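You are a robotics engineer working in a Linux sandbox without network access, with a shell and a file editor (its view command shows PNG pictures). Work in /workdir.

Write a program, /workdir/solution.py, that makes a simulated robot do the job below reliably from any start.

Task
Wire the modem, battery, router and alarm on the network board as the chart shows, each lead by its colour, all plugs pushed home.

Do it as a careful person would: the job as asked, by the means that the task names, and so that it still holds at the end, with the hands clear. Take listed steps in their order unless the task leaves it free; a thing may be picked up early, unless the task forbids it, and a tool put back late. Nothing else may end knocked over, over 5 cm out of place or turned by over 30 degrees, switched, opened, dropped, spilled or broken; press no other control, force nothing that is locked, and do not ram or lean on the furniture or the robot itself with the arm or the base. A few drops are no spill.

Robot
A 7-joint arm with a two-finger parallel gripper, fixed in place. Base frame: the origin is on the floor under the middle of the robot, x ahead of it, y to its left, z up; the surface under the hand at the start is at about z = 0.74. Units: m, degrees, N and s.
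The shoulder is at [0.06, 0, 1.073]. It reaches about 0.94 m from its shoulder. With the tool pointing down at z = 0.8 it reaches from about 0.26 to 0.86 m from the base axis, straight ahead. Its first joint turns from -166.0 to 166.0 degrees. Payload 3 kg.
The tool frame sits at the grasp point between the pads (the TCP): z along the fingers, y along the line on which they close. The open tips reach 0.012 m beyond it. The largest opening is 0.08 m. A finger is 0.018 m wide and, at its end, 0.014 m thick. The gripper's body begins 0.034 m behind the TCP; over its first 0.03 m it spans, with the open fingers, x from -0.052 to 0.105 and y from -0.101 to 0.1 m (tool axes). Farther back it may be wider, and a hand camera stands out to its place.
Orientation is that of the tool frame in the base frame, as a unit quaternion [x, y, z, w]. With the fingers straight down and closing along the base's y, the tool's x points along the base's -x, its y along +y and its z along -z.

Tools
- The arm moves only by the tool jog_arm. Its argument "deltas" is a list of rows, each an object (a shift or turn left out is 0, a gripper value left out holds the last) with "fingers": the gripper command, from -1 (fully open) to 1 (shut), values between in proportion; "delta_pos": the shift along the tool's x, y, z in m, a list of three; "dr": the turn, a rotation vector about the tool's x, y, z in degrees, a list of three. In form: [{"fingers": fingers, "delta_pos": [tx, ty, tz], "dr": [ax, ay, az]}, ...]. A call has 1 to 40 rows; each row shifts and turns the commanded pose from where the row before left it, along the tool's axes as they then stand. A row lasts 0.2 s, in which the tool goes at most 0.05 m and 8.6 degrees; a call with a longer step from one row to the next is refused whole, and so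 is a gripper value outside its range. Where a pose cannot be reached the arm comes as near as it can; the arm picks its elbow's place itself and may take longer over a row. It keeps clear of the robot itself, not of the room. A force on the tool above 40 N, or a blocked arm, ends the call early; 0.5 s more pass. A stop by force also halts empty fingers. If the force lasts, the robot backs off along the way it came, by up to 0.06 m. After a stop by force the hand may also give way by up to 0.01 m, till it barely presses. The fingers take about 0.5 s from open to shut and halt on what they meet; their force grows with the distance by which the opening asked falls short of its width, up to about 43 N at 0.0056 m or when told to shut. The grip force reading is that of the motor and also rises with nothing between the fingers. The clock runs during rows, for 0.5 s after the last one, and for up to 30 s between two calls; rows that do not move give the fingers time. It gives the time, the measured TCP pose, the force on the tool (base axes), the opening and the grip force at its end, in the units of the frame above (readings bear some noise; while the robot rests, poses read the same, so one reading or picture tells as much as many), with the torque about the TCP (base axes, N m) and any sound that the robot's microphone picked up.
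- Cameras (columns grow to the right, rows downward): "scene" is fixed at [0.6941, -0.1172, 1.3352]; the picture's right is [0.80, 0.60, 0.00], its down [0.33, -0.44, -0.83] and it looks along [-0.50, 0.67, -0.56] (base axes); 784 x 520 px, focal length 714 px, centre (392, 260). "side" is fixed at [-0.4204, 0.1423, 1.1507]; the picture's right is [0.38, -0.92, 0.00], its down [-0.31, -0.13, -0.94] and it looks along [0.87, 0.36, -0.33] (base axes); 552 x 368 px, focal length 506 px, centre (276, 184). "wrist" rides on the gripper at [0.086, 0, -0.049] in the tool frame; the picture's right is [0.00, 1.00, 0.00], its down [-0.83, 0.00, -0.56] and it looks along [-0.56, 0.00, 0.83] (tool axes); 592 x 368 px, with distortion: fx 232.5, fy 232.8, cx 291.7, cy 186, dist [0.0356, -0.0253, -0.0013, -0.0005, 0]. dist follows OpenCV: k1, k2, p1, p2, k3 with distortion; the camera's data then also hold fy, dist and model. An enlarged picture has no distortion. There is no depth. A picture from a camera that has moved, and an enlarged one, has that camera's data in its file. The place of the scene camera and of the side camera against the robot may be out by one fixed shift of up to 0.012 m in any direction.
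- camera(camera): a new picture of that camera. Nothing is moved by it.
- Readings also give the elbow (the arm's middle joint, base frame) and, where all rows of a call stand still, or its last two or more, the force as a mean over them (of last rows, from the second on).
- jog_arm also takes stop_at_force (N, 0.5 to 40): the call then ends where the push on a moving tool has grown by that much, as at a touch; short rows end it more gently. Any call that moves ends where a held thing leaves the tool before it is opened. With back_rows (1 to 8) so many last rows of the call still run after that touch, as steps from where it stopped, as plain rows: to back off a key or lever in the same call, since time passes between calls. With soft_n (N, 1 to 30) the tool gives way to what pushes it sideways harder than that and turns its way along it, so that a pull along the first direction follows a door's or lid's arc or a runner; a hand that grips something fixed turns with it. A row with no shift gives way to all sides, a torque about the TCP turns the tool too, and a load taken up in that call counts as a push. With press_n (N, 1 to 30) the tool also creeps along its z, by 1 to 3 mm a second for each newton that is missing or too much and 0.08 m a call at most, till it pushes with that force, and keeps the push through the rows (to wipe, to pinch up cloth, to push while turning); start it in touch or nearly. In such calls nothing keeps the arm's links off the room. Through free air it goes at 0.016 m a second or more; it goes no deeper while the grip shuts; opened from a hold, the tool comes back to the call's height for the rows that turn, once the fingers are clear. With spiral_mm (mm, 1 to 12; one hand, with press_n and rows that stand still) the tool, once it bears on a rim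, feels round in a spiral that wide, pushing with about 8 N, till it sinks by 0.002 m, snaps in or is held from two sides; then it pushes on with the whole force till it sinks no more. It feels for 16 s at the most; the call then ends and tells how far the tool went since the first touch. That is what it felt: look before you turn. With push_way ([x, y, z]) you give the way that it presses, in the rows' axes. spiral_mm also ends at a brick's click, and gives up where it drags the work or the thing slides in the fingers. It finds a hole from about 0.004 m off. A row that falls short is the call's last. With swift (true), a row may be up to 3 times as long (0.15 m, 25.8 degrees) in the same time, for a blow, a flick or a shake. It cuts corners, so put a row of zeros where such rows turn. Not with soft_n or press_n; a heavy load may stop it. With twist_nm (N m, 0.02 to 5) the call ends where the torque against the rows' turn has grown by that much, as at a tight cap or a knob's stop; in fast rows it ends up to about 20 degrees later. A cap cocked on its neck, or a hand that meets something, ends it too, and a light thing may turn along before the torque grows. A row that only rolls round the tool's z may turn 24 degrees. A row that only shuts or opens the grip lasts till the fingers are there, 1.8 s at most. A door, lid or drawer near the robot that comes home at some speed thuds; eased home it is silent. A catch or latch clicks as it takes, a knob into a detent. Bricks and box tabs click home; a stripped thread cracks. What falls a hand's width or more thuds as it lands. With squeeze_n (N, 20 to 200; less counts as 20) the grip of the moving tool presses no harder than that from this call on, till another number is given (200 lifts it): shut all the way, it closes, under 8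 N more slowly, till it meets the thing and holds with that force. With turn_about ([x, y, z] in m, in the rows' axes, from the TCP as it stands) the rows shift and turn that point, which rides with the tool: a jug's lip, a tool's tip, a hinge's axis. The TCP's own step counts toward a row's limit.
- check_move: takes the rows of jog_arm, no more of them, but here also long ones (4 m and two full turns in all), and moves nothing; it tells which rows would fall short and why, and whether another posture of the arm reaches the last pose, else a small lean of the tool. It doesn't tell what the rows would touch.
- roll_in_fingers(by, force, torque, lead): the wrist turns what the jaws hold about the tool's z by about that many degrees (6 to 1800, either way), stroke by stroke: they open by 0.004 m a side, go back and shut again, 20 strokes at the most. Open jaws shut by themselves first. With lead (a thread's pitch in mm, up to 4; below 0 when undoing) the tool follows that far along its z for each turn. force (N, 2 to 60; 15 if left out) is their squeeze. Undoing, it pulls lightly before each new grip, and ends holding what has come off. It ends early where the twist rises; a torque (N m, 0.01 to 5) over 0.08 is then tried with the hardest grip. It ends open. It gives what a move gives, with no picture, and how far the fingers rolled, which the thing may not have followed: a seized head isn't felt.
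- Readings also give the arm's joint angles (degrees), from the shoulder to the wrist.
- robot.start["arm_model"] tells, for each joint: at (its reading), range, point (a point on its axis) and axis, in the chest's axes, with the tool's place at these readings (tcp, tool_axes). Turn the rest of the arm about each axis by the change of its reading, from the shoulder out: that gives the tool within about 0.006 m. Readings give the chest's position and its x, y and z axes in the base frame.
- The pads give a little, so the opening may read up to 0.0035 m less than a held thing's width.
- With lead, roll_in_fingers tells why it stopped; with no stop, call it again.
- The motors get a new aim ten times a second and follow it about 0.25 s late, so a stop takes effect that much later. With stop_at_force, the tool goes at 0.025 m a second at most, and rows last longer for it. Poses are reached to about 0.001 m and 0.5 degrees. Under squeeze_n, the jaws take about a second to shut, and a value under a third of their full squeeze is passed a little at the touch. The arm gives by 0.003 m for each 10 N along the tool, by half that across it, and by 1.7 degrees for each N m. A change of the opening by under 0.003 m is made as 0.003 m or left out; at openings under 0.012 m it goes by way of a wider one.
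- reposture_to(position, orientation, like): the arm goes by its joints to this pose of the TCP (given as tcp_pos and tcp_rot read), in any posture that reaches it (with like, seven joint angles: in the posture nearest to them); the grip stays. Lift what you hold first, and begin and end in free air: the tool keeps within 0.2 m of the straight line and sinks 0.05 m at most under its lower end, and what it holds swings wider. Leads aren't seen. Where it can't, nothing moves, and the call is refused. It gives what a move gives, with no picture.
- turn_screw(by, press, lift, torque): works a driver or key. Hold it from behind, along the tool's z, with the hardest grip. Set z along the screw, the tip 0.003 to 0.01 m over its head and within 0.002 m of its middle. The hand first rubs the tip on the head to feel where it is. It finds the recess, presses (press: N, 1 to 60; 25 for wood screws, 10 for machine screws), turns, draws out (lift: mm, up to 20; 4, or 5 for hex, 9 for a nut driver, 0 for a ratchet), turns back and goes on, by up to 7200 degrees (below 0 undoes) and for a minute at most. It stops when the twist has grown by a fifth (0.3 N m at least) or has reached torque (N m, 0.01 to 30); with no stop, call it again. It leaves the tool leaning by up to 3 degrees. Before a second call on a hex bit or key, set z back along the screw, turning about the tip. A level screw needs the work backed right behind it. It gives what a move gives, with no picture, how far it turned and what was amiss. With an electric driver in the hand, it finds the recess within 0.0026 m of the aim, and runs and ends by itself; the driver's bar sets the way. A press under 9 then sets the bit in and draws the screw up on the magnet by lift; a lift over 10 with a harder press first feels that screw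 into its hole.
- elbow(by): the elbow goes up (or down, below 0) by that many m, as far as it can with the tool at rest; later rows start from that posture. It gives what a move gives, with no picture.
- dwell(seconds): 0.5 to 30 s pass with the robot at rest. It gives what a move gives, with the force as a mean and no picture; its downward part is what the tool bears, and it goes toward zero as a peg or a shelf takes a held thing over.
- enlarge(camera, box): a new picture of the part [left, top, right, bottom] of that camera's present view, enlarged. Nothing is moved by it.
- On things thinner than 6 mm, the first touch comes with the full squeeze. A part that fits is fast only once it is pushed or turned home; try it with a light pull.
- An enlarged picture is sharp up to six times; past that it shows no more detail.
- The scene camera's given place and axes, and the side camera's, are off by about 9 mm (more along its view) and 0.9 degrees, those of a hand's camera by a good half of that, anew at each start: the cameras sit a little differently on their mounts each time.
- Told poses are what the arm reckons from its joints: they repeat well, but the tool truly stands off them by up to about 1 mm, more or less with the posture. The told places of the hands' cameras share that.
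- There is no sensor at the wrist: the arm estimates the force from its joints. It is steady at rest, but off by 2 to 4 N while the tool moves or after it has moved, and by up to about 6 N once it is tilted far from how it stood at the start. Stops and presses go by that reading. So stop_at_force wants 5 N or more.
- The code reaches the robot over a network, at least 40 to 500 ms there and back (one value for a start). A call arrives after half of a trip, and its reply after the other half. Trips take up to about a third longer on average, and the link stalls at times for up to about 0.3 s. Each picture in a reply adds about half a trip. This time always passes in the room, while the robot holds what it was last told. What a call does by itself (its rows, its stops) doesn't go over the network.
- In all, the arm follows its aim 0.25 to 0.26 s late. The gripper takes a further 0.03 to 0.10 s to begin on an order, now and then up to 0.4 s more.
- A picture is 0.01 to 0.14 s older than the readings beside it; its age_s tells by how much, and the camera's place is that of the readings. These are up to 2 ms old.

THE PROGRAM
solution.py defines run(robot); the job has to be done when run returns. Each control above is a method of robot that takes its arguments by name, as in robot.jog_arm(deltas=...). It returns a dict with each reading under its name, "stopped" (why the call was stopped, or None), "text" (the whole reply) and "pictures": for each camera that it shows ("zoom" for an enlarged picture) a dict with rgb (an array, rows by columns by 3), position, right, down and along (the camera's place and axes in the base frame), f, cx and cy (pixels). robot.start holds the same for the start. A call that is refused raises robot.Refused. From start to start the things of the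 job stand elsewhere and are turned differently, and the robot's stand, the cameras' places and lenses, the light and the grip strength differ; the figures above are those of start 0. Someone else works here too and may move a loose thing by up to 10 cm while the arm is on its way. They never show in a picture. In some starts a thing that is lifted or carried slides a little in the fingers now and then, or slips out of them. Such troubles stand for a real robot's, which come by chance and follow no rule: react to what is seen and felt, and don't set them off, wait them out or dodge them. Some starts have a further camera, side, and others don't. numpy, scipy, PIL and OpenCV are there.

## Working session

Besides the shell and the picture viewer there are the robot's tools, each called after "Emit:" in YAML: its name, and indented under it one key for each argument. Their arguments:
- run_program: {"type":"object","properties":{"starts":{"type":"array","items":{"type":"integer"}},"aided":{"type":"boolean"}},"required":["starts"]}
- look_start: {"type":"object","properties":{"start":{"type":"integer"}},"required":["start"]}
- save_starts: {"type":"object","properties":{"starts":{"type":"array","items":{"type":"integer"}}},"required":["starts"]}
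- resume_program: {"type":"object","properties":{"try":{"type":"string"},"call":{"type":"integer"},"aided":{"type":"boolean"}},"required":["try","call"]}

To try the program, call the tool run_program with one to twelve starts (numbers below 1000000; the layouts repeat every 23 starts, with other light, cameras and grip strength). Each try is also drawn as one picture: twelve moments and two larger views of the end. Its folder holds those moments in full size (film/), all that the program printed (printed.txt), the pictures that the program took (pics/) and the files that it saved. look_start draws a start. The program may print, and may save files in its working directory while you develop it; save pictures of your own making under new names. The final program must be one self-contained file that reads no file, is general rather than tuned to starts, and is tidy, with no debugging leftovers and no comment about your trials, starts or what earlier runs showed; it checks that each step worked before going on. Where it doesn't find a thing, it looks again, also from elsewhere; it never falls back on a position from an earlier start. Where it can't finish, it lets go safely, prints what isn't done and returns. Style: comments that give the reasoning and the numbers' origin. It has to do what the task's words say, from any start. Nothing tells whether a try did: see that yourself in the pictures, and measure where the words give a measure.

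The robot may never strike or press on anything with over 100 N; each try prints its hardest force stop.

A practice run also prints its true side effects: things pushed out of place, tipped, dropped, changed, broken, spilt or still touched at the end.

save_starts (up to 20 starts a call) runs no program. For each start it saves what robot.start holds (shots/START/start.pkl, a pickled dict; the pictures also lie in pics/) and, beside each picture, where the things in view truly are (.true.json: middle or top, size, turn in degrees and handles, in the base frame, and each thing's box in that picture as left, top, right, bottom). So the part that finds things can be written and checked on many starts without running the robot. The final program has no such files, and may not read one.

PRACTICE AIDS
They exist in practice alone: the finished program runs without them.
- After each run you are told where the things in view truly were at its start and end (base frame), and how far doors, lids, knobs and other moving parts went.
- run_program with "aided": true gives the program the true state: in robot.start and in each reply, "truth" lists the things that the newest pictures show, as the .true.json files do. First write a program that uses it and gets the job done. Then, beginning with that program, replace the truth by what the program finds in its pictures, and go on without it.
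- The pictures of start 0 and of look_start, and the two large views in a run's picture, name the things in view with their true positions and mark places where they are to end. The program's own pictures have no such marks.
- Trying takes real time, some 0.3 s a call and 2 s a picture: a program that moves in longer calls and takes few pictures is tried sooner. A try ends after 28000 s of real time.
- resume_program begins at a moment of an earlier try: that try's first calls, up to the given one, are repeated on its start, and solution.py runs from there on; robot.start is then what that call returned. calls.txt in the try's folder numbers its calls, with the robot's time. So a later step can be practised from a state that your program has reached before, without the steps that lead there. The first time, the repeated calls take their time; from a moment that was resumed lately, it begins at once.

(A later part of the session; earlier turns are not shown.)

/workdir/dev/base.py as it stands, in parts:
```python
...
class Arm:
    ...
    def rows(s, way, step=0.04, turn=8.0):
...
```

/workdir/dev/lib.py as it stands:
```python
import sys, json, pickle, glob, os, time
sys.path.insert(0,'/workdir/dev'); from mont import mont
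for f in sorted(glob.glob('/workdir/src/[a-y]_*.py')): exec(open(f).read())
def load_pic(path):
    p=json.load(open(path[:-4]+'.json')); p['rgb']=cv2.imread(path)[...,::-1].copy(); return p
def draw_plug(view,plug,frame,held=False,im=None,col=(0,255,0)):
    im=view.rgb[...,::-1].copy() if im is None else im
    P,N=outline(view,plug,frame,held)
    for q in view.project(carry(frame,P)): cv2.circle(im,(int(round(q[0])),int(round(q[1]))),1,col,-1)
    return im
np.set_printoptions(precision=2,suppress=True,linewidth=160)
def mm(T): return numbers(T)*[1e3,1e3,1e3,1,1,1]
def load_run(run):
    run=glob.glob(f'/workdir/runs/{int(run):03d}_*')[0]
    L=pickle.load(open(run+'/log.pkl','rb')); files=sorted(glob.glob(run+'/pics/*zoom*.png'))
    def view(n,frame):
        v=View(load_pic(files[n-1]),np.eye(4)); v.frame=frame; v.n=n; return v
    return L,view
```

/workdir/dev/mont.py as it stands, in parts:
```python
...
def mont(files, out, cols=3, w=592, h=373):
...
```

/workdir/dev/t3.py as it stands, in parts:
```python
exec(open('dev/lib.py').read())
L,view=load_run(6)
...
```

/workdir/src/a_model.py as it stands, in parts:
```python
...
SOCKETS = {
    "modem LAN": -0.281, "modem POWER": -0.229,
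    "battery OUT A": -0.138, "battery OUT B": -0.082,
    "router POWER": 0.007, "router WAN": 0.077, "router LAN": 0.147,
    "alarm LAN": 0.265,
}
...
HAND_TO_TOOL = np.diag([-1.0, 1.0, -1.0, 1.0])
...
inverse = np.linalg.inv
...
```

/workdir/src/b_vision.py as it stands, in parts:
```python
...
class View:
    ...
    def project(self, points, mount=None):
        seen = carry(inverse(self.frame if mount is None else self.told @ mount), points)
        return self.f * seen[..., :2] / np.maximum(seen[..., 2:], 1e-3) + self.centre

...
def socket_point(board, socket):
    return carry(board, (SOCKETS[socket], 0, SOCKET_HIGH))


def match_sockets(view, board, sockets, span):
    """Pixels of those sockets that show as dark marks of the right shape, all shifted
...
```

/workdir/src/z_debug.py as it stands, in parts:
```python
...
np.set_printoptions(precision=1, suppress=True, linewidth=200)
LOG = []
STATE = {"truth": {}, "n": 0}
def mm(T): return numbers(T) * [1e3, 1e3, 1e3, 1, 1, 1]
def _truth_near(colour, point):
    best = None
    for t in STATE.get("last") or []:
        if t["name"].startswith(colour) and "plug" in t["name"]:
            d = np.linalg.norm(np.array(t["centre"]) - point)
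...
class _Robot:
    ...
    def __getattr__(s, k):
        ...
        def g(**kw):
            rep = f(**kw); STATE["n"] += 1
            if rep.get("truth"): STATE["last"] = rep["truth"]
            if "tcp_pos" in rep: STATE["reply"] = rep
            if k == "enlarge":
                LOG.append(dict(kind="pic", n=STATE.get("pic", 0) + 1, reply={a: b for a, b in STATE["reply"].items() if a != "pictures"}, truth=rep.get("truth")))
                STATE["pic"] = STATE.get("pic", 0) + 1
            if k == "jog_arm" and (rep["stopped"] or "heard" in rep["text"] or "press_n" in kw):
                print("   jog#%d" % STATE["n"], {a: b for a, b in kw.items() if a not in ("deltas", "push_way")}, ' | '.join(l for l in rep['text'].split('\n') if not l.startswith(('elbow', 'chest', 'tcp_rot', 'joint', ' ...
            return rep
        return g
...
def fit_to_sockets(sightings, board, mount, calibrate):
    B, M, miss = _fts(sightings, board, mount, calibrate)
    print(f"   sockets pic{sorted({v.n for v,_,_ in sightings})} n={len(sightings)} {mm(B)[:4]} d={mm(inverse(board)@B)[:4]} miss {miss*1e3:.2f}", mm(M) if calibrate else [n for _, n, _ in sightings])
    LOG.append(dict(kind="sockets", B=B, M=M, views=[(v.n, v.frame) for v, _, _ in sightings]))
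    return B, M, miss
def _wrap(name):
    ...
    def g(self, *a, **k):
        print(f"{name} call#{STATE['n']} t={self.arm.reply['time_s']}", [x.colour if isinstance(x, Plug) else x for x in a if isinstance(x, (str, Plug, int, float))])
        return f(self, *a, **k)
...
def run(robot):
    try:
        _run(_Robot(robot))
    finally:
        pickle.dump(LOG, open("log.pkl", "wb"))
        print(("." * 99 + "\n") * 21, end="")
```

Emit:
run_program:
  starts: [1,2,3,6,8,10]
  aided: true

```text
start 1: the program ran to its end; ended at 283 s after 218 calls; force stops 0; side effects: none; picture: runs/007_start1/film.png
truly, at the start (base frame, m): red lead middle [0.335, 0.604, 0.754]; red network plug middle [0.071, 0.608, 0.758], turned 89.0 degrees; red network plug middle [0.598, 0.601, 0.758], turned -91.0 degrees; black lead middle [0.254, 0.558, 0.754]; black power plug middle [0.117, 0.559, 0.758], turned 89.0 degrees; black power plug middle [0.391, 0.556, 0.758], turned -91.0 degrees; blue lead middle [0.393, 0.508, 0.755]; blue network plug middle [0.205, 0.51, 0.758], turned 89.0 degrees; blue network plug middle [0.582, 0.505, 0.758], turned -91.0 degrees; white lead middle [0.313, 0.461, 0.754]; white power plug middle [0.166, 0.463, 0.758], turned 89.0 degrees; white power plug middle [0.459, 0.459, 0.758], turned -91.0 degrees; network board middle [0.335, 0.599, 0.766], turned -1.0 degrees
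truly, at the end (base frame, m): red lead middle [0.213, 0.601, 0.756]; red network plug middle [0.057, 0.727, 0.773], turned -4.0 degrees; red network plug middle [0.431, 0.677, 0.758], turned -41.0 degrees; black lead middle [0.156, 0.642, 0.771]; black power plug middle [0.108, 0.72, 0.773], turned -5.0 degrees; black power plug middle [0.199, 0.713, 0.773], turned -4.0 degrees; blue lead middle [0.525, 0.587, 0.763]; blue network plug middle [0.483, 0.691, 0.774], turned -6.0 degrees; blue network plug middle [0.6, 0.681, 0.773], turned -5.0 degrees; white lead middle [0.298, 0.626, 0.762]; white power plug middle [0.255, 0.708, 0.773], turned -5.0 degrees; white power plug middle [0.343, 0.701, 0.773], turned -5.0 degrees; network board middle [0.334, 0.67, 0.766], turned -5.0 degrees
3, 0.0226, 0.0007] | heard: snap | stopped in row 5: it sank and bears again, or is held from two sides; the commanded pose is now the measured one STOP
   fit pic[88] held=True [483.5 691.5 773.7  84.1   0.3   0.9] d=[ 3.  -0.8  0.7  0.1 -0.4 -1.4] q=0.89 ERR [ 2.1 -0.4 -0.3] dh 0.1 tilt 87 guessERR [-0.9  0.4 -0.9]
   board pic89 [336.2 716.5 750.8  -5.5] score 0.87 ([0.334, 0.67, 0.766], -5.0)
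...................................................................................................
...................................................................................................
...................................................................................................
...................................................................................................
...................................................................................................
...................................................................................................
...................................................................................................
...................................................................................................
...................................................................................................
...................................................................................................
...................................................................................................
...................................................................................................
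...................................................................................................
...................................................................................................
...................................................................................................
...................................................................................................
...................................................................................................
...................................................................................................
...................................................................................................
...................................................................................................
...................................................................................................

start 2: the program ran to its end; ended at 262 s after 212 calls; force stops 0; side effects: none; picture: runs/007_start2/film.png
truly, at the start (base frame, m): red lead middle [0.346, 0.58, 0.754]; red network plug middle [0.083, 0.564, 0.758], turned 93.0 degrees; red network plug middle [0.609, 0.595, 0.758], turned -87.0 degrees; black lead middle [0.269, 0.527, 0.754]; black power plug middle [0.132, 0.519, 0.758], turned 93.0 degrees; black power plug middle [0.405, 0.535, 0.758], turned -87.0 degrees; blue lead middle [0.411, 0.488, 0.755]; blue network plug middle [0.223, 0.476, 0.758], turned 93.0 degrees; blue network plug middle [0.599, 0.498, 0.758], turned -87.0 degrees; white lead middle [0.334, 0.435, 0.754]; white power plug middle [0.188, 0.426, 0.758], turned 93.0 degrees; white power plug middle [0.481, 0.443, 0.758], turned -87.0 degrees; network board middle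 [0.346, 0.575, 0.766], turned 3.0 degrees
truly, at the end (base frame, m): red lead middle [0.247, 0.525, 0.757]; red network plug middle [0.006, 0.577, 0.753], turned 66.0 degrees; red network plug middle [0.422, 0.633, 0.773], turned 5.0 degrees; black lead middle [0.177, 0.532, 0.766]; black power plug middle [0.118, 0.599, 0.774], turned 7.0 degrees; black power plug middle [0.208, 0.61, 0.773], turned 6.0 degrees; blue lead middle [0.55, 0.545, 0.762]; blue network plug middle [0.491, 0.639, 0.773], turned 5.0 degrees; blue network plug middle [0.609, 0.651, 0.773], turned 5.0 degrees; white lead middle [0.322, 0.542, 0.762]; white power plug middle [0.264, 0.615, 0.773], turned 5.0 degrees; white power plug middle [0.352, 0.624, 0.773], turned 6.0 degrees; network board middle [0.348, 0.592, 0.766], turned 6.0 degrees
165, 0.0019] | heard: snap | stopped in row 5: it sank and bears again, or is held from two sides; the commanded pose is now the measured one STOP
   fit pic[87] held=True [488.8 640.7 771.   95.1   0.2  -6.5] d=[  1.9   2.4  -4.1   0.5   0.5 -10.8] q=0.88 ERR [ 3.2  2.1 -2.2] dh 0.1 tilt 90 guessERR [ 2.1 -0.3  1.9]
   board pic88 [342.4 637.6 751.9   5.5] score 0.91 ([0.348, 0.592, 0.766], 6.0)
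...................................................................................................
...................................................................................................
...................................................................................................
...................................................................................................
...................................................................................................
...................................................................................................
...................................................................................................
...................................................................................................
...................................................................................................
...................................................................................................
...................................................................................................
...................................................................................................
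...................................................................................................
...................................................................................................
...................................................................................................
...................................................................................................
...................................................................................................
...................................................................................................
...................................................................................................
...................................................................................................
...................................................................................................

start 3: the program ran to its end; ended at 308 s after 209 calls; force stops 0; side effects: none; picture: runs/007_start3/film.png
truly, at the start (base frame, m): red lead middle [0.293, 0.615, 0.754]; red network plug middle [0.03, 0.616, 0.758], turned 90.0 degrees; red network plug middle [0.557, 0.614, 0.758], turned -90.0 degrees; black lead middle [0.213, 0.567, 0.754]; black power plug middle [0.076, 0.568, 0.758], turned 90.0 degrees; black power plug middle [0.35, 0.566, 0.758], turned -90.0 degrees; blue lead middle [0.353, 0.519, 0.755]; blue network plug middle [0.164, 0.519, 0.758], turned 90.0 degrees; blue network plug middle [0.541, 0.518, 0.758], turned -90.0 degrees; white lead middle [0.273, 0.471, 0.754]; white power plug middle [0.126, 0.471, 0.758], turned 90.0 degrees; white power plug middle [0.419, 0.47, 0.758], turned -90.0 degrees
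truly, at the end (base frame, m): red lead middle [0.189, 0.552, 0.757]; red network plug middle [-0.05, 0.611, 0.751], turned 76.0 degrees; red network plug middle [0.371, 0.646, 0.773], turned 0.0 degrees; black lead middle [0.118, 0.569, 0.766]; black power plug middle [0.066, 0.642, 0.774], turned 1.0 degrees; black power plug middle [0.156, 0.644, 0.773], turned 0.0 degrees; blue lead middle [0.481, 0.538, 0.758]; blue network plug middle [0.406, 0.622, 0.758], turned 0.0 degrees; blue network plug middle [0.559, 0.647, 0.773], turned 0.0 degrees; white lead middle [0.264, 0.565, 0.763]; white power plug middle [0.212, 0.644, 0.773], turned 0.0 degrees; white power plug middle [0.301, 0.644, 0.773], turned 0.0 degrees; network board middle [0.294, 0.613, 0.766], turned 0.0 degrees
8 1.3 0.7] dh -0.0 tilt 90 guessERR [0.2 0.  0.2]
   fit pic[84] held=True [420.  617.1 817.9  89.9   0.8  -2.8] d=[ 0.1 -1.4 -0.6  0.3  0.8 -2.6] q=0.89 ERR [-0.4 -0.   0. ] dh -0.1 tilt 90 guessERR [-0.4  1.4  0.5]
!! Setback ('router LAN is not where it was',) call#202 pic 85
SETBACK router LAN is not where it was
   board pic86 [292.9 655.9 752.3   0.3] score 0.93 ([0.294, 0.613, 0.766], 0.0)
...................................................................................................
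...................................................................................................
...................................................................................................
...................................................................................................
...................................................................................................
...................................................................................................
...................................................................................................
...................................................................................................
...................................................................................................
...................................................................................................
...................................................................................................
...................................................................................................
...................................................................................................
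...................................................................................................
...................................................................................................
...................................................................................................
...................................................................................................
...................................................................................................
...................................................................................................
...................................................................................................
...................................................................................................

start 6: the program ran to its end; ended at 274 s after 209 calls; force stops 0; side effects: none; picture: runs/007_start6/film.png
truly, at the start (base frame, m): red lead middle [0.249, 0.555, 0.754]; red network plug middle [-0.014, 0.546, 0.758], turned 92.0 degrees; red network plug middle [0.512, 0.563, 0.758], turned -88.0 degrees; black lead middle [0.171, 0.504, 0.754]; black power plug middle [0.034, 0.5, 0.758], turned 92.0 degrees; black power plug middle [0.307, 0.508, 0.758], turned -88.0 degrees; blue lead middle [0.312, 0.461, 0.755]; blue network plug middle [0.124, 0.455, 0.758], turned 92.0 degrees; blue network plug middle [0.5, 0.467, 0.758], turned -88.0 degrees; white lead middle [0.234, 0.41, 0.754]; white power plug middle [0.087, 0.405, 0.758], turned 92.0 degrees; white power plug middle [0.38, 0.415, 0.758], turned -88.0 degrees
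truly, at the end (base frame, m): red lead middle [0.149, 0.526, 0.756]; red network plug middle [-0.102, 0.562, 0.749], turned 78.0 degrees; red network plug middle [0.33, 0.627, 0.773], turned 7.0 degrees; black lead middle [0.087, 0.519, 0.766]; black power plug middle [0.026, 0.585, 0.773], turned 7.0 degrees; black power plug middle [0.117, 0.597, 0.773], turned 8.0 degrees; blue lead middle [0.46, 0.544, 0.762]; blue network plug middle [0.399, 0.636, 0.773], turned 7.0 degrees; blue network plug middle [0.516, 0.652, 0.773], turned 7.0 degrees; white lead middle [0.23, 0.529, 0.761]; white power plug middle [0.172, 0.605, 0.773], turned 8.0 degrees; white power plug middle [0.261, 0.611, 0.771], turned 7.0 degrees; network board middle [0.258, 0.584, 0.766], turned 8.0 degrees
, 0.0135, 0.0002] | heard: snap | stopped in row 5: it sank and bears again, or is held from two sides; the commanded pose is now the measured one STOP
   fit pic[84] held=True [400.4 638.2 772.3  96.4  -0.7  -3.7] d=[ 4.3 -1.4 -1.3 -0.5  1.4 -4.4] q=0.89 ERR [ 3.5 -1.6 -0.9] dh -0.6 tilt 90 guessERR [-0.7 -0.2  0.6]
   board pic85 [251.4 632.4 751.5   7.6] score 0.87 ([0.258, 0.584, 0.766], 8.0)
...................................................................................................
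...................................................................................................
...................................................................................................
...................................................................................................
...................................................................................................
...................................................................................................
...................................................................................................
...................................................................................................
...................................................................................................
...................................................................................................
...................................................................................................
...................................................................................................
...................................................................................................
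...................................................................................................
...................................................................................................
...................................................................................................
...................................................................................................
...................................................................................................
...................................................................................................
...................................................................................................
...................................................................................................

start 8: the program crashed; ended at 25 s after 18 calls; force stops 0; side effects: none; picture: runs/007_start8/film.png
truly, at the start (base frame, m): red lead middle [0.343, 0.588, 0.754]; red network plug middle [0.08, 0.573, 0.758], turned 93.0 degrees; red network plug middle [0.606, 0.602, 0.758], turned -87.0 degrees; black lead middle [0.266, 0.535, 0.754]; black power plug middle [0.129, 0.528, 0.758], turned 93.0 degrees; black power plug middle [0.402, 0.543, 0.758], turned -87.0 degrees; blue lead middle [0.408, 0.495, 0.755]; blue network plug middle [0.22, 0.485, 0.758], turned 93.0 degrees; blue network plug middle [0.596, 0.506, 0.758], turned -87.0 degrees; white lead middle [0.331, 0.443, 0.754]; white power plug middle [0.184, 0.435, 0.758], turned 93.0 degrees; white power plug middle [0.477, 0.451, 0.758], turned -87.0 degrees; network board middle [0.343, 0.583, 0.766], turned 3.0 degrees
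truly, at the end (base frame, m): red lead middle [0.343, 0.588, 0.754]; red network plug middle [0.08, 0.573, 0.758], turned 93.0 degrees; red network plug middle [0.606, 0.602, 0.758], turned -87.0 degrees; black lead middle [0.266, 0.535, 0.754]; black power plug middle [0.129, 0.528, 0.758], turned 93.0 degrees; black power plug middle [0.402, 0.543, 0.758], turned -87.0 degrees; blue lead middle [0.408, 0.495, 0.755]; blue network plug middle [0.22, 0.485, 0.758], turned 93.0 degrees; blue network plug middle [0.596, 0.506, 0.758], turned -87.0 degrees; white lead middle [0.331, 0.443, 0.754]; white power plug middle [0.184, 0.435, 0.758], turned 93.0 degrees; white power plug middle [0.477, 0.451, 0.758], turned -87.0 degrees; network board middle [0.343, 0.583, 0.766], turned 3.0 degrees; wiring chart middle [0.497, 0.899, 0.873], turned 3.0 degrees
...............................
...................................................................................................
...................................................................................................
...................................................................................................
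...................................................................................................
...................................................................................................
...................................................................................................
...................................................................................................
...................................................................................................
...................................................................................................
...................................................................................................
...................................................................................................
...................................................................................................
...................................................................................................
...................................................................................................
...................................................................................................
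...................................................................................................
...................................................................................................
...................................................................................................
...................................................................................................
Traceback (most recent call last):
  File "solution.py", line 817, in run
    _run(_Robot(robot))
    ~~~~^^^^^^^^^^^^^^^
  File "solution.py", line 730, in run
    job.calibrate()
    ~~~~~~~~~~~~~^^
  File "solution.py", line 603, in calibrate
    raise Setback("the sockets' sightings disagree")
<run_path>.Setback: the sockets' sightings disagree

start 10: the program crashed; ended at 26 s after 19 calls; force stops 0; side effects: none; picture: runs/007_start10/film.png
truly, at the start (base frame, m): red lead middle [0.264, 0.623, 0.754]; red network plug middle [0.001, 0.647, 0.758], turned 85.0 degrees; red network plug middle [0.526, 0.598, 0.758], turned -95.0 degrees; black lead middle [0.18, 0.582, 0.754]; black power plug middle [0.043, 0.595, 0.758], turned 85.0 degrees; black power plug middle [0.316, 0.57, 0.758], turned -95.0 degrees; blue lead middle [0.314, 0.522, 0.755]; blue network plug middle [0.127, 0.539, 0.758], turned 85.0 degrees; blue network plug middle [0.502, 0.504, 0.758], turned -95.0 degrees; white lead middle [0.23, 0.481, 0.754]; white power plug middle [0.084, 0.495, 0.758], turned 85.0 degrees; white power plug middle [0.376, 0.468, 0.758], turned -95.0 degrees; network board middle [0.263, 0.618, 0.766], turned -5.0 degrees
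truly, at the end (base frame, m): red lead middle [0.264, 0.623, 0.754]; red network plug middle [0.001, 0.647, 0.758], turned 85.0 degrees; red network plug middle [0.526, 0.598, 0.758], turned -95.0 degrees; black lead middle [0.18, 0.582, 0.754]; black power plug middle [0.043, 0.595, 0.758], turned 85.0 degrees; black power plug middle [0.316, 0.57, 0.758], turned -95.0 degrees; blue lead middle [0.314, 0.522, 0.755]; blue network plug middle [0.127, 0.539, 0.758], turned 85.0 degrees; blue network plug middle [0.502, 0.504, 0.758], turned -95.0 degrees; white lead middle [0.23, 0.481, 0.754]; white power plug middle [0.084, 0.495, 0.758], turned 85.0 degrees; white power plug middle [0.376, 0.468, 0.758], turned -95.0 degrees; network board middle [0.263, 0.618, 0.766], turned -5.0 degrees
...............................
...................................................................................................
...................................................................................................
...................................................................................................
...................................................................................................
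...................................................................................................
...................................................................................................
...................................................................................................
...................................................................................................
...................................................................................................
...................................................................................................
...................................................................................................
...................................................................................................
...................................................................................................
...................................................................................................
...................................................................................................
...................................................................................................
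...................................................................................................
...................................................................................................
...................................................................................................
Traceback (most recent call last):
  File "solution.py", line 817, in run
    _run(_Robot(robot))
    ~~~~^^^^^^^^^^^^^^^
  File "solution.py", line 730, in run
    job.calibrate()
    ~~~~~~~~~~~~~^^
  File "solution.py", line 603, in calibrate
    raise Setback("the sockets' sightings disagree")
<run_path>.Setback: the sockets' sightings disagree
```

```bash
cd /workdir; python3 - <<'EOF'
s=open('/workdir/src/z_debug.py').read()
s=s.replace('''
        print(("." * 99 + "\\n") * 21, end="")''','''
        open("dbg.txt", "w").write("\\n".join(LINES) + "\\n")''')
s=s.replace('''LOG = []
''','''LOG = []
LINES = []
import builtins
def print(*a):
    line = " ".join(map(str, a)); LINES.append(line)
    if not line.startswith((" ", "!!", ">")): builtins.print(line[:150])
''')
s=s.replace('''print(f"{name} call#''','''print(f">{name} call#''')
s=s.replace('''' | '.join(l for l in rep['text'].split('\\n') if not l.startswith(('elbow', 'chest', 'tcp_rot', 'joint', 'wrist', 'finger_force'))), "STOP" if rep["stopped"] else "")''','''' | '.join(l.replace("the tool went since the first touch", "went").split("; the commanded")[0] for l in rep['text'].split('\\n') if not l.startswith(('elbow', 'chest', 'tcp_rot', 'joint', 'wrist', 'finger_force', 'time'))))''')
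open('/workdir/src/z_debug.py','w').write(s)
EOF
for s in 1 2 3 6 8 10; do echo == $s; grep -E "^plug_in|press_n|!!|sockets pic\[3," runs/007_start$s/printed.txt | sed -E "s/time_s: [0-9.]+ \| tcp_pos: [^|]*\|//; s/the tool went since the first touch/went/; s/; the commanded.*//; s/finger_gap: [0-9.]+ \|//; s/\{'press_n.*4\}//; s/stopped in row 5: it sank and bears again, or is held from two sides/SANK/" | cut -c1-260 | paste -sd' ' | sed 's/plug_in/\n/g' | sed -E 's/ +/ /g'; done
```

```text
== 1
 sockets pic[3, 4, 5, 6, 7, 8, 9] n=29 [335.9 644.8 750.8 -1. ] d=[ 6. -0.2 -1.2 -0.4] miss 0.74 [-4. -0.6 -0.7 0.3 -0.3 -0.4] 
 call#19 t=21.1 ['black', 'modem POWER'] jog#40 force: [-1.9, -12.6, 1.2] | mean force: [-2.51, -12.41, 1.24] | went: [-0.0032, 0.046, 0.001] | heard: snap 
 call#43 t=56.4 ['black', 'battery OUT A'] jog#66 force: [-0.2, 1.2, -0.1] | mean force: [-2.46, -9.59, 0.43] | went: [0.0006, 0.0103, 0.0006] | heard: snap | SANK 
 call#69 t=87.1 ['white', 'battery OUT B'] jog#90 force: [-1.6, -1.4, -1.6] | mean force: [-4.91, -10.77, 1.14] | went: [0.0006, 0.0078, 0.0003] | heard: snap | SANK 
 call#93 t=116.0 ['white', 'router POWER'] jog#114 force: [0.6, 0.7, 1.1] | mean force: [-2.0, -9.32, 0.7] | went: [0.0006, 0.0069, 0.0003] | heard: snap | SANK 
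 call#117 t=145.9 ['red', 'modem LAN'] jog#138 force: [-4.0, -14.0, 1.4] | mean force: [-3.16, -11.41, 1.31] | went: [0.0015, 0.0488, 0.001] | heard: snap 
 call#141 t=182.1 ['red', 'router WAN'] jog#163 force: [-3.9, -3.0, 1.7] | mean force: [-2.31, -10.72, 0.23] | went: [0.0011, 0.005, -0.0019] | SANK !! Setback ('the red plug has not snapped into router WAN',) call#163 pic 68 
 call#165 t=213.5 ['blue', 'alarm LAN'] jog#186 force: [-5.2, -2.0, 0.9] | mean force: [-4.0, -10.93, 1.42] | out of reach, approached as far as the arm can: row 5 (row 5: the arm is stretched; short by 0.0 m and 0.0 degrees) | went: [0.0067, 0.0286, 0.0015] | heard: snap | SANK 
 call#189 t=245.4 ['blue', 'router LAN'] jog#210 force: [-2.0, -2.9, -1.4] | mean force: [-3.62, -10.71, 0.65] | went: [0.0053, 0.0226, 0.0007] | heard: snap | SANK
== 2
 sockets pic[3, 4, 5, 6, 7, 8, 9] n=26 [342.3 618.5 751.9 3.2] d=[10. -3.7 -0.1 -0.5] miss 0.64 [-8.4 0.8 3.8 0.5 0.1 -0.1] 
 call#19 t=21.9 ['black', 'modem POWER'] jog#40 force: [1.2, -2.1, 0.4] | mean force: [2.52, -9.52, 1.61] | went: [-0.0007, 0.0088, 0.0007] | heard: snap | SANK 
 call#43 t=51.8 ['black', 'battery OUT A'] jog#64 force: [1.4, -1.9, -0.6] | mean force: [2.72, -9.75, 0.15] | went: [-0.0003, 0.0068, 0.0003] | heard: snap | SANK 
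 call#67 t=80.6 ['white', 'battery OUT B'] jog#88 force: [2.1, -1.8, -1.1] | mean force: [2.72, -8.46, 1.66] | went: [-0.0004, 0.0073, 0.0006] | heard: snap | SANK 
 call#91 t=109.4 ['white', 'router POWER'] jog#112 force: [2.4, -0.4, -1.0] | mean force: [3.01, -9.75, -0.35] | went: [0.0, 0.0086, 0.0001] | heard: snap | SANK 
 call#115 t=138.4 ['red', 'modem LAN'] !! Setback ('modem LAN is not where it was',) call#132 pic 57 
 call#134 t=161.2 ['red', 'router WAN'] jog#155 force: [3.1, 2.3, -1.9] | mean force: [2.81, -7.94, 0.52] | went: [0.0003, 0.0116, 0.0003] | heard: snap | SANK 
 call#158 t=190.1 ['blue', 'alarm LAN'] jog#179 force: [0.3, -1.2, -2.4] | mean force: [2.49, -9.24, -0.13] | out of reach, approached as far as the arm can: row 5 (row 5: the arm is stretched; short by 0.0 m and 0.0 degrees) | went: [0.0015, 0.0289, -0.0008] | heard: snap | SANK 
 call#182 t=220.4 ['blue', 'router LAN'] jog#204 force: [3.6, 1.9, -0.1] | mean force: [3.58, -8.25, 1.46] | went: [-0.0007, 0.0165, 0.0019] | heard: snap | SANK
== 3
 sockets pic[3, 4, 5, 6, 7, 8, 9] n=27 [293.4 651.7 752.3 -0.2] d=[ 8.8 -1.6 0.3 0.6] miss 0.59 [-5.6 3.9 -6.1 -0.5 0.5 -0.2] 
 call#19 t=28.2 ['black', 'modem POWER'] jog#41 force: [2.3, -1.9, 0.4] | mean force: [2.65, -9.15, 0.17] | went: [-0.0002, 0.0068, 0.0003] | heard: snap | SANK 
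 call#44 t=65.7 ['black', 'battery OUT A'] jog#65 force: [-0.1, -0.7, -0.7] | mean force: [0.94, -7.43, 0.04] | went: [0.0001, 0.0064, 0.0008] | heard: snap | SANK 
 call#68 t=101.8 ['white', 'battery OUT B'] jog#89 force: [0.5, -1.2, 0.4] | mean force: [-0.97, -8.82, 2.08] | went: [-0.0001, 0.007, 0.0004] | heard: snap | SANK 
 call#92 t=137.4 ['white', 'router POWER'] jog#113 force: [1.0, -1.3, -1.0] | mean force: [-0.52, -7.96, 2.09] | went: [0.0001, 0.0075, 0.0007] | heard: snap | SANK 
 call#116 t=173.7 ['red', 'modem LAN'] !! Setback ('modem LAN is not where it was',) call#133 pic 57 
 call#135 t=201.5 ['red', 'router WAN'] jog#157 force: [-0.4, -0.9, -0.5] | mean force: [-0.13, -10.67, 1.23] | went: [-0.0001, 0.0104, 0.0015] | heard: snap | SANK 
 call#160 t=239.0 ['blue', 'alarm LAN'] jog#181 force: [2.5, -0.4, -0.8] | mean force: [1.24, -9.1, -0.82] | went: [0.0007, 0.0146, 0.001] | heard: snap | SANK 
 call#184 t=274.8 ['blue', 'router LAN'] !! Setback ('router LAN is not where it was',) call#202 pic 85
== 6
 sockets pic[3, 4, 5, 6, 7, 8, 9] n=24 [248.6 595.7 751.5 1.8] d=[-13.6 7.1 -0.5 -0.4] miss 0.48 [ 7.3 4.4 10.4 0.3 -0.5 0.8] 
 call#18 t=20.7 ['black', 'modem POWER'] jog#39 force: [0.5, -0.3, 0.8] | mean force: [1.07, -8.63, 0.61] | went: [-0.0006, 0.0079, 0.0006] | heard: snap | SANK 
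 call#42 t=51.3 ['black', 'battery OUT A'] jog#63 force: [-0.9, -1.3, 1.9] | mean force: [-0.79, -8.47, 2.51] | went: [-0.0002, 0.0073, 0.0004] | heard: snap | SANK 
 call#66 t=80.8 ['white', 'battery OUT B'] jog#87 force: [0.8, -1.7, 0.9] | mean force: [0.47, -8.0, 1.39] | went: [-0.0003, 0.0074, 0.0018] | heard: snap | SANK 
 call#90 t=116.1 ['white', 'router POWER'] jog#111 force: [0.7, 0.3, 1.0] | mean force: [0.64, -6.78, 0.18] | went: [-0.0008, 0.0017, 0.0007] | SANK !! Setback ('the white plug has not snapped into router POWER',) call#111 pic 48 
 call#113 t=149.6 ['red', 'modem LAN'] !! Setback ('the arm was stopped: stopped in row 5: the held thing left the tool 
 call#130 t=169.6 ['red', 'router WAN'] jog#151 force: [0.4, -0.5, 0.2] | mean force: [-0.61, -7.8, 1.28] | went: [-0.0003, 0.0108, 0.0004] | heard: snap | SANK 
 call#154 t=201.1 ['blue', 'alarm LAN'] jog#175 force: [3.9, -10.6, 1.5] | mean force: [1.17, -10.03, 1.78] | went: [0.0019, 0.0623, 0.0007] | heard: snap 
 call#178 t=236.7 ['blue', 'router LAN'] jog#201 force: [1.2, 5.0, -1.4] | mean force: [-0.94, -8.1, 2.59] | went: [-0.0018, 0.0135, 0.0002] | heard: snap | SANK
== 8
 sockets pic[3, 4, 5, 6, 7, 8, 9] n=22 [340. 628.9 752.1 3.1] d=[ 3.4 -10.6 0.1 0.1] miss 1.78 [ 0. -1. -0.5 0.1 0.7 -0.3] !! Setback ("the sockets' sightings disagree",) call#18 pic 9
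== 10
 sockets pic[3, 4, 5, 6, 7, 8, 9] n=28 [265.4 662.7 751.8 -5.2] d=[-5.9 5.9 -0.2 1. ] miss 1.54 [ 5.6 0.7 -4.4 -0.7 -0.6 0. ] !! Setback ("the sockets' sightings disagree",) call#19 pic 9
```

```bash
cd /workdir; python3 - <<'EOF'
s=open('dev/lib.py').read()
s=s.replace('''run=glob.glob(f'/workdir/runs/{int(run):03d}_*')[0]''','''run=str(run).split('_'); run=glob.glob(f'/workdir/runs/{int(run[0]):03d}_start'+(run[1] if len(run)>1 else '*'))[0]''')
open('dev/lib.py','w').write(s)
EOF
cat > dev/t4.py <<'EOF'
exec(open('dev/lib.py').read())
for r in sys.argv[1:]:
    L,view=load_run(r)
    B=[l for l in L if l['kind']=='board'][1]['B']; l=[l for l in L if l['kind']=='sockets'][0]
    S=[]
    for n,fr in dict(l['views']).items():
        v=view(n,fr); S+=[(v,k,p) for k,p in match_sockets(v,B,SOCKETS,0.025).items()]
    B,M,miss=fit_to_sockets(S,B,np.eye(4),True); print(r,mm(B),mm(M),miss)
    last=None
    for v,k,p in S:
        P=socket_point(B,k); e=(v.project(P,M)-p)*np.linalg.norm(P-v.frame[:3,3])/v.f*1e3
        if v.n!=last: print('\n ',v.n,end=' '); last=v.n
        print(k[:3]+k[-3:],e.round(1),end=' ')
    print()
EOF
python3 dev/t4.py 7_8 7_10 7_1; python3 - <<'EOF'
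exec(open('/workdir/dev/lib.py').read())
ims=[]
for r,n in (('7_2',57),('7_3',57),('7_3',85),('7_8',3),('7_8',5),('7_10',4)):
    L,view=load_run(r); ims.append(view(n,np.eye(4)).rgb[...,::-1])
mont(ims,'view/a.png',3)
EOF
```

```text
7_8 [339.97 628.94 752.15   3.13   0.     0.  ] [ 0.   -0.98 -0.47  0.05  0.74 -0.28] 0.0017826764766184792

  3 modLAN [ 1.8 -0. ] modWER [0. 0.] batT A [-0.1  0. ] batT B [-0.1 -0. ] 
  4 modLAN [0.1 0.1] modWER [0.1 0. ] batT A [0. 0.] batT B [-0. -0.] 
  5 batT A [-0.1  0.1] batT B [-0.1  0. ] 
  6 batT A [-0. -0.] batT B [-0.1 -0. ] rouWER [-0.1 -0.1] 
  7 rouWER [0.  0.2] rouWAN [-0.1  0.2] rouLAN [0.  0.1] 
  8 rouWER [0.2 0. ] rouWAN [ 0.3 -0. ] rouLAN [ 0.5 -0.1] 
  9 rouWER [-0.5 -0.2] rouWAN [-0.2 -0.2] rouLAN [-0.2 -0.2] 
7_10 [265.41 662.69 751.81  -5.22   0.     0.  ] [ 5.58  0.73 -4.43 -0.69 -0.62  0.01] 0.0015442287232067923

  3 modLAN [0.5 0.1] modWER [0.3 0.1] batT A [-0.   0.2] batT B [-0.   0.2] 
  4 modLAN [0.7 0. ] modWER [ 0.6 -0.1] batT A [0.5 0. ] batT B [ 0.5 -0.1] 
  5 modLAN [-0.  0.] modWER [-0.1 -0.1] batT A [-0.4 -0.1] batT B [-0.5 -0.2] 
  6 modLAN [ 0.1 -0. ] modWER [ 0.1 -0.1] batT A [-0.  -0.1] batT B [-0. -0.] rouWER [-0.1 -0.2] 
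  7 batT B [-0.4  0.2] rouWER [-0.4  0.2] rouWAN [-0.2  0.1] rouLAN [-0.2  0.2] 
  8 batT B [ 0.1 -0.3] rouWER [ 0.1 -0.2] rouWAN [ 0.2 -0.2] rouLAN [1.5 0.1] 
  9 rouWER [-0.7  0. ] rouWAN [-0.8  0.1] rouLAN [-0.9  0.1] 
7_1 [335.88 644.85 750.81  -1.02   0.     0.  ] [-3.97 -0.62 -0.69  0.3  -0.32 -0.42] 0.0007385250729744473

  3 modLAN [-0.4  0.6] modWER [-0.3  0.5] batT A [-0.3  0.4] batT B [-0.2  0.4] 
  4 modLAN [-0.2 -0.2] modWER [-0.2 -0.1] batT A [ 0.1 -0.1] batT B [-0. -0.] 
  5 modLAN [-0.1  0. ] modWER [-0.1 -0.1] batT A [ 0.2 -0.1] batT B [ 0.3 -0.2] 
  6 modLAN [-0.6  0.3] modWER [-0.3  0.1] batT A [-0.3 -0. ] batT B [-0.5 -0.1] 
  7 batT B [ 0.6 -0.5] rouWER [ 0.6 -0.4] rouWAN [ 0.4 -0.2] rouLAN [ 0.4 -0.1] alaLAN [0.2 0. ] 
  8 batT B [-0.  -0.3] rouWER [-0.  -0.3] rouWAN [-0.  -0.3] rouLAN [-0.2 -0.4] 
  9 rouWER [0.6 0.2] rouWAN [0.6 0.3] rouLAN [0.7 0.4] alaLAN [-0.   0.7] 
```

View /workdir/view/a.png

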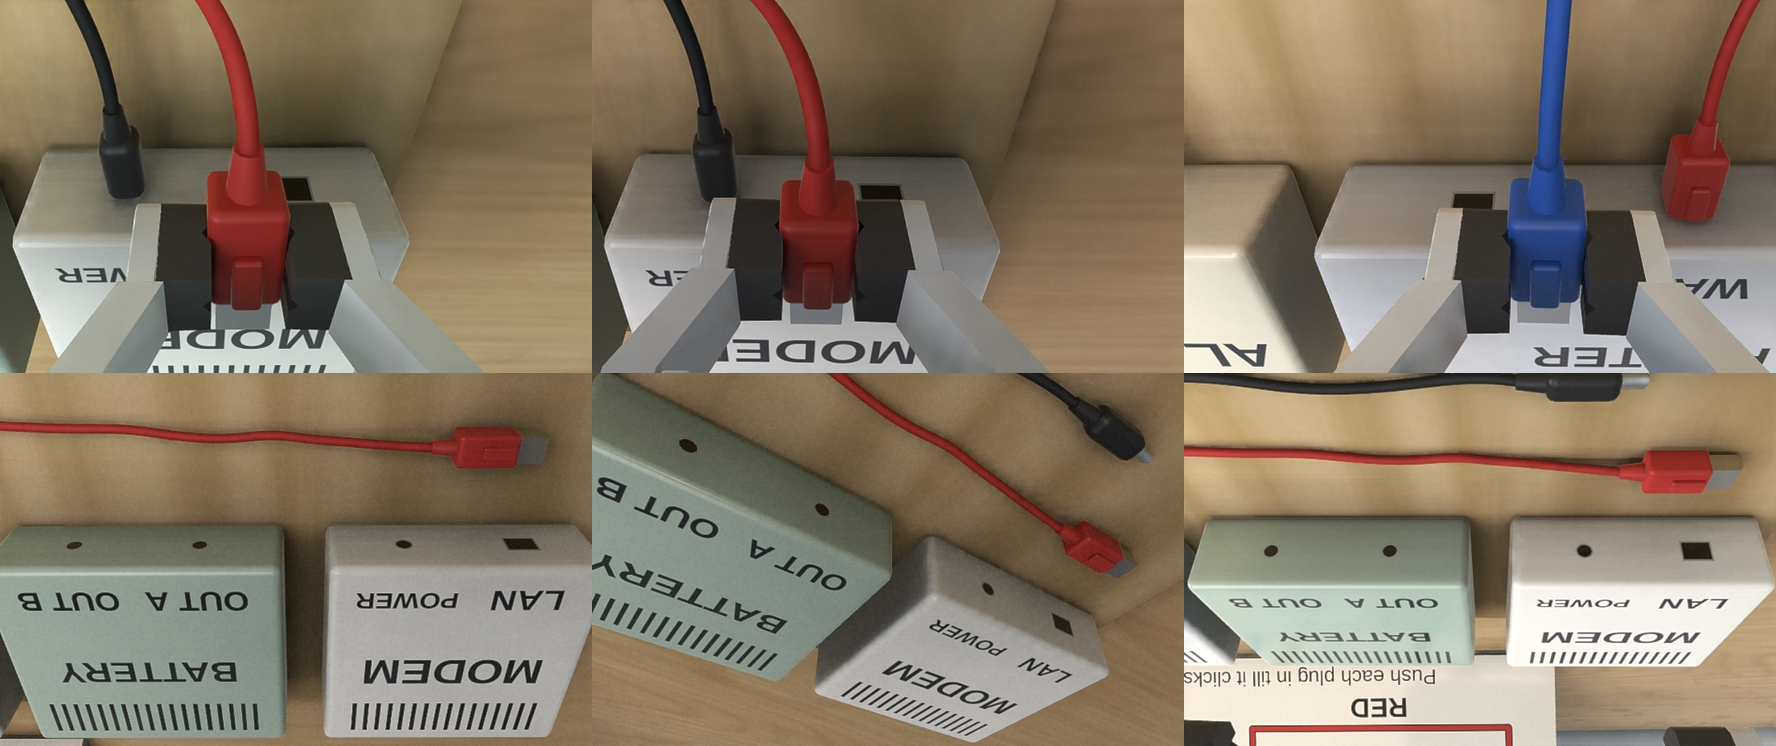

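```bash
cd /workdir; cat >> dev/lib.py <<'EOF'
def hand_of(rep):
    T=np.eye(4); T[:3,:3]=Rotation.from_quat(rep['tcp_rot']).as_matrix(); T[:3,3]=rep['tcp_pos']; return T@HAND_TO_TOOL
EOF
cat > dev/t5.py <<'EOF'
exec(open('dev/lib.py').read())
for r in sys.argv[1:]:
    L,view=load_run(r); A=[];b=[];rows=[]
    for l in L:
        if l['kind']=='pic':
            v=view(l['n'],np.eye(4)); H=hand_of(l['reply']); d=v.told[:3,3]-H[:3,3]
            A.append(np.c_[v.told[:3,:3],np.eye(3)]); b.append(d); rows.append((l['n'],mm(H),mm(inverse(H)@v.told)))
    x=np.linalg.lstsq(np.vstack(A),np.concatenate(b),rcond=None)[0]; res=(np.vstack(A)@x-np.concatenate(b)).reshape(-1,3)*1e3
    print(r,x*1e3,'res',res.std(0),abs(res).max(0))
    if r==sys.argv[1]:
        for row in rows[:20]: print(*row)
    print(' rot std',np.array([r[2] for r in rows])[:,3:].std(0))
EOF
python3 dev/t5.py 7_2 7_1 7_3 7_6
```

```text
7_2 [ -0.05 -43.11 -89.38  -1.08  -0.97   0.21] res [0.26 0.23 0.21] [1.05 0.98 0.51]
1 [ 373.3   332.6  1112.7    41.94   -0.19   -0.17] [ -87.66   -0.04   49.56  269.97   34.38 -179.97]
2 [ 342.3   480.5  1062.     94.3     0.25    0.07] [-86.62   1.4   49.99 269.98  34.37 179.84]
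3 [154.8  556.2  930.5   93.89   0.     0.  ] [ -86.6     1.48   49.8   269.94   34.25 -179.96]
4 [159.7  494.7  893.6   93.72  -0.09 -25.26] [-86.66   1.17  50.29 269.97  34.29 179.91]
5 [209.8  536.8  910.6  129.01   0.18 -15.06] [-85.81   1.55  50.01 269.98  34.29 179.85]
6 [103.6  530.7  911.1   58.63   0.1  -15.09] [ -87.44    0.43   49.57  269.95   34.36 -180.  ]
7 [322.9  545.5  911.5   58.85   0.23 -15.03] [-87.26  -0.03  50.04 269.94  34.34 179.93]
8 [374.2  570.6  930.7   93.97  -0.16   0.01] [-87.12   1.2   49.8  269.89  34.32 179.95]
9 [468.5  515.1  893.4   93.9   -0.36 -24.83] [-86.61   1.62  49.79 270.01  34.33 179.94]
10 [ 350.    467.3  1062.     93.24   -0.08   -0.08] [-86.89   1.35  49.72 269.93  34.4  179.95]
11 [ 350.    467.3  1062.     93.24   -0.08   -0.08] [ -86.6     1.23   49.32  269.85   34.29 -179.88]
12 [ 350.    467.3  1062.     93.24   -0.08   -0.08] [ -86.6     1.23   49.32  269.85   34.29 -179.87]
13 [121.8  477.4  861.5   93.24  -0.12  -9.9 ] [ -87.07    1.67   49.92  269.93   34.38 -179.86]
14 [131.1  519.5  822.5  186.77   0.25   0.33] [-84.96   1.2   49.91 270.03  34.21 179.85]
15 [131.7  517.7  765.   183.21   0.     0.11] [-84.86   1.25  49.93 269.93  34.24 179.88]
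16 [137.2  574.4  822.3   93.4   -0.27  -0.88] [-87.01   1.18  50.15 269.96  34.38 179.93]
17 [137.2  574.4  822.3   93.4   -0.27  -0.88] [-87.01   1.08  50.15 269.99  34.39 179.92]
18 [114.2  577.1  778.8   93.48  -0.27  -0.88] [-86.71   1.39  49.65 269.98  34.37 179.93]
19 [115.1  595.9  779.8   93.    -0.38   1.06] [-86.88   1.07  49.8  269.97  34.28 179.97]
20 [ 350.4   470.2  1062.     93.65    0.08    0.08] [-87.36   1.43  49.68 269.84  34.26 179.92]
 rot std [  0.07   0.07 168.16]
7_1 [  0.04 -43.1  -89.28   0.6    1.14   0.05] res [0.23 0.22 0.23] [0.64 0.65 0.6 ]
 rot std [  0.07   0.06 171.84]
7_3 [ -0.04 -43.   -89.54  -0.18  -2.02  -0.06] res [0.27 0.26 0.26] [1.16 0.89 0.71]
 rot std [  0.11   0.09 148.04]
7_6 [ -0.08 -43.05 -89.54   0.66   1.13  -0.18] res [0.19 0.23 0.21] [0.66 0.48 0.71]
 rot std [  0.08   0.07 139.4 ]
```

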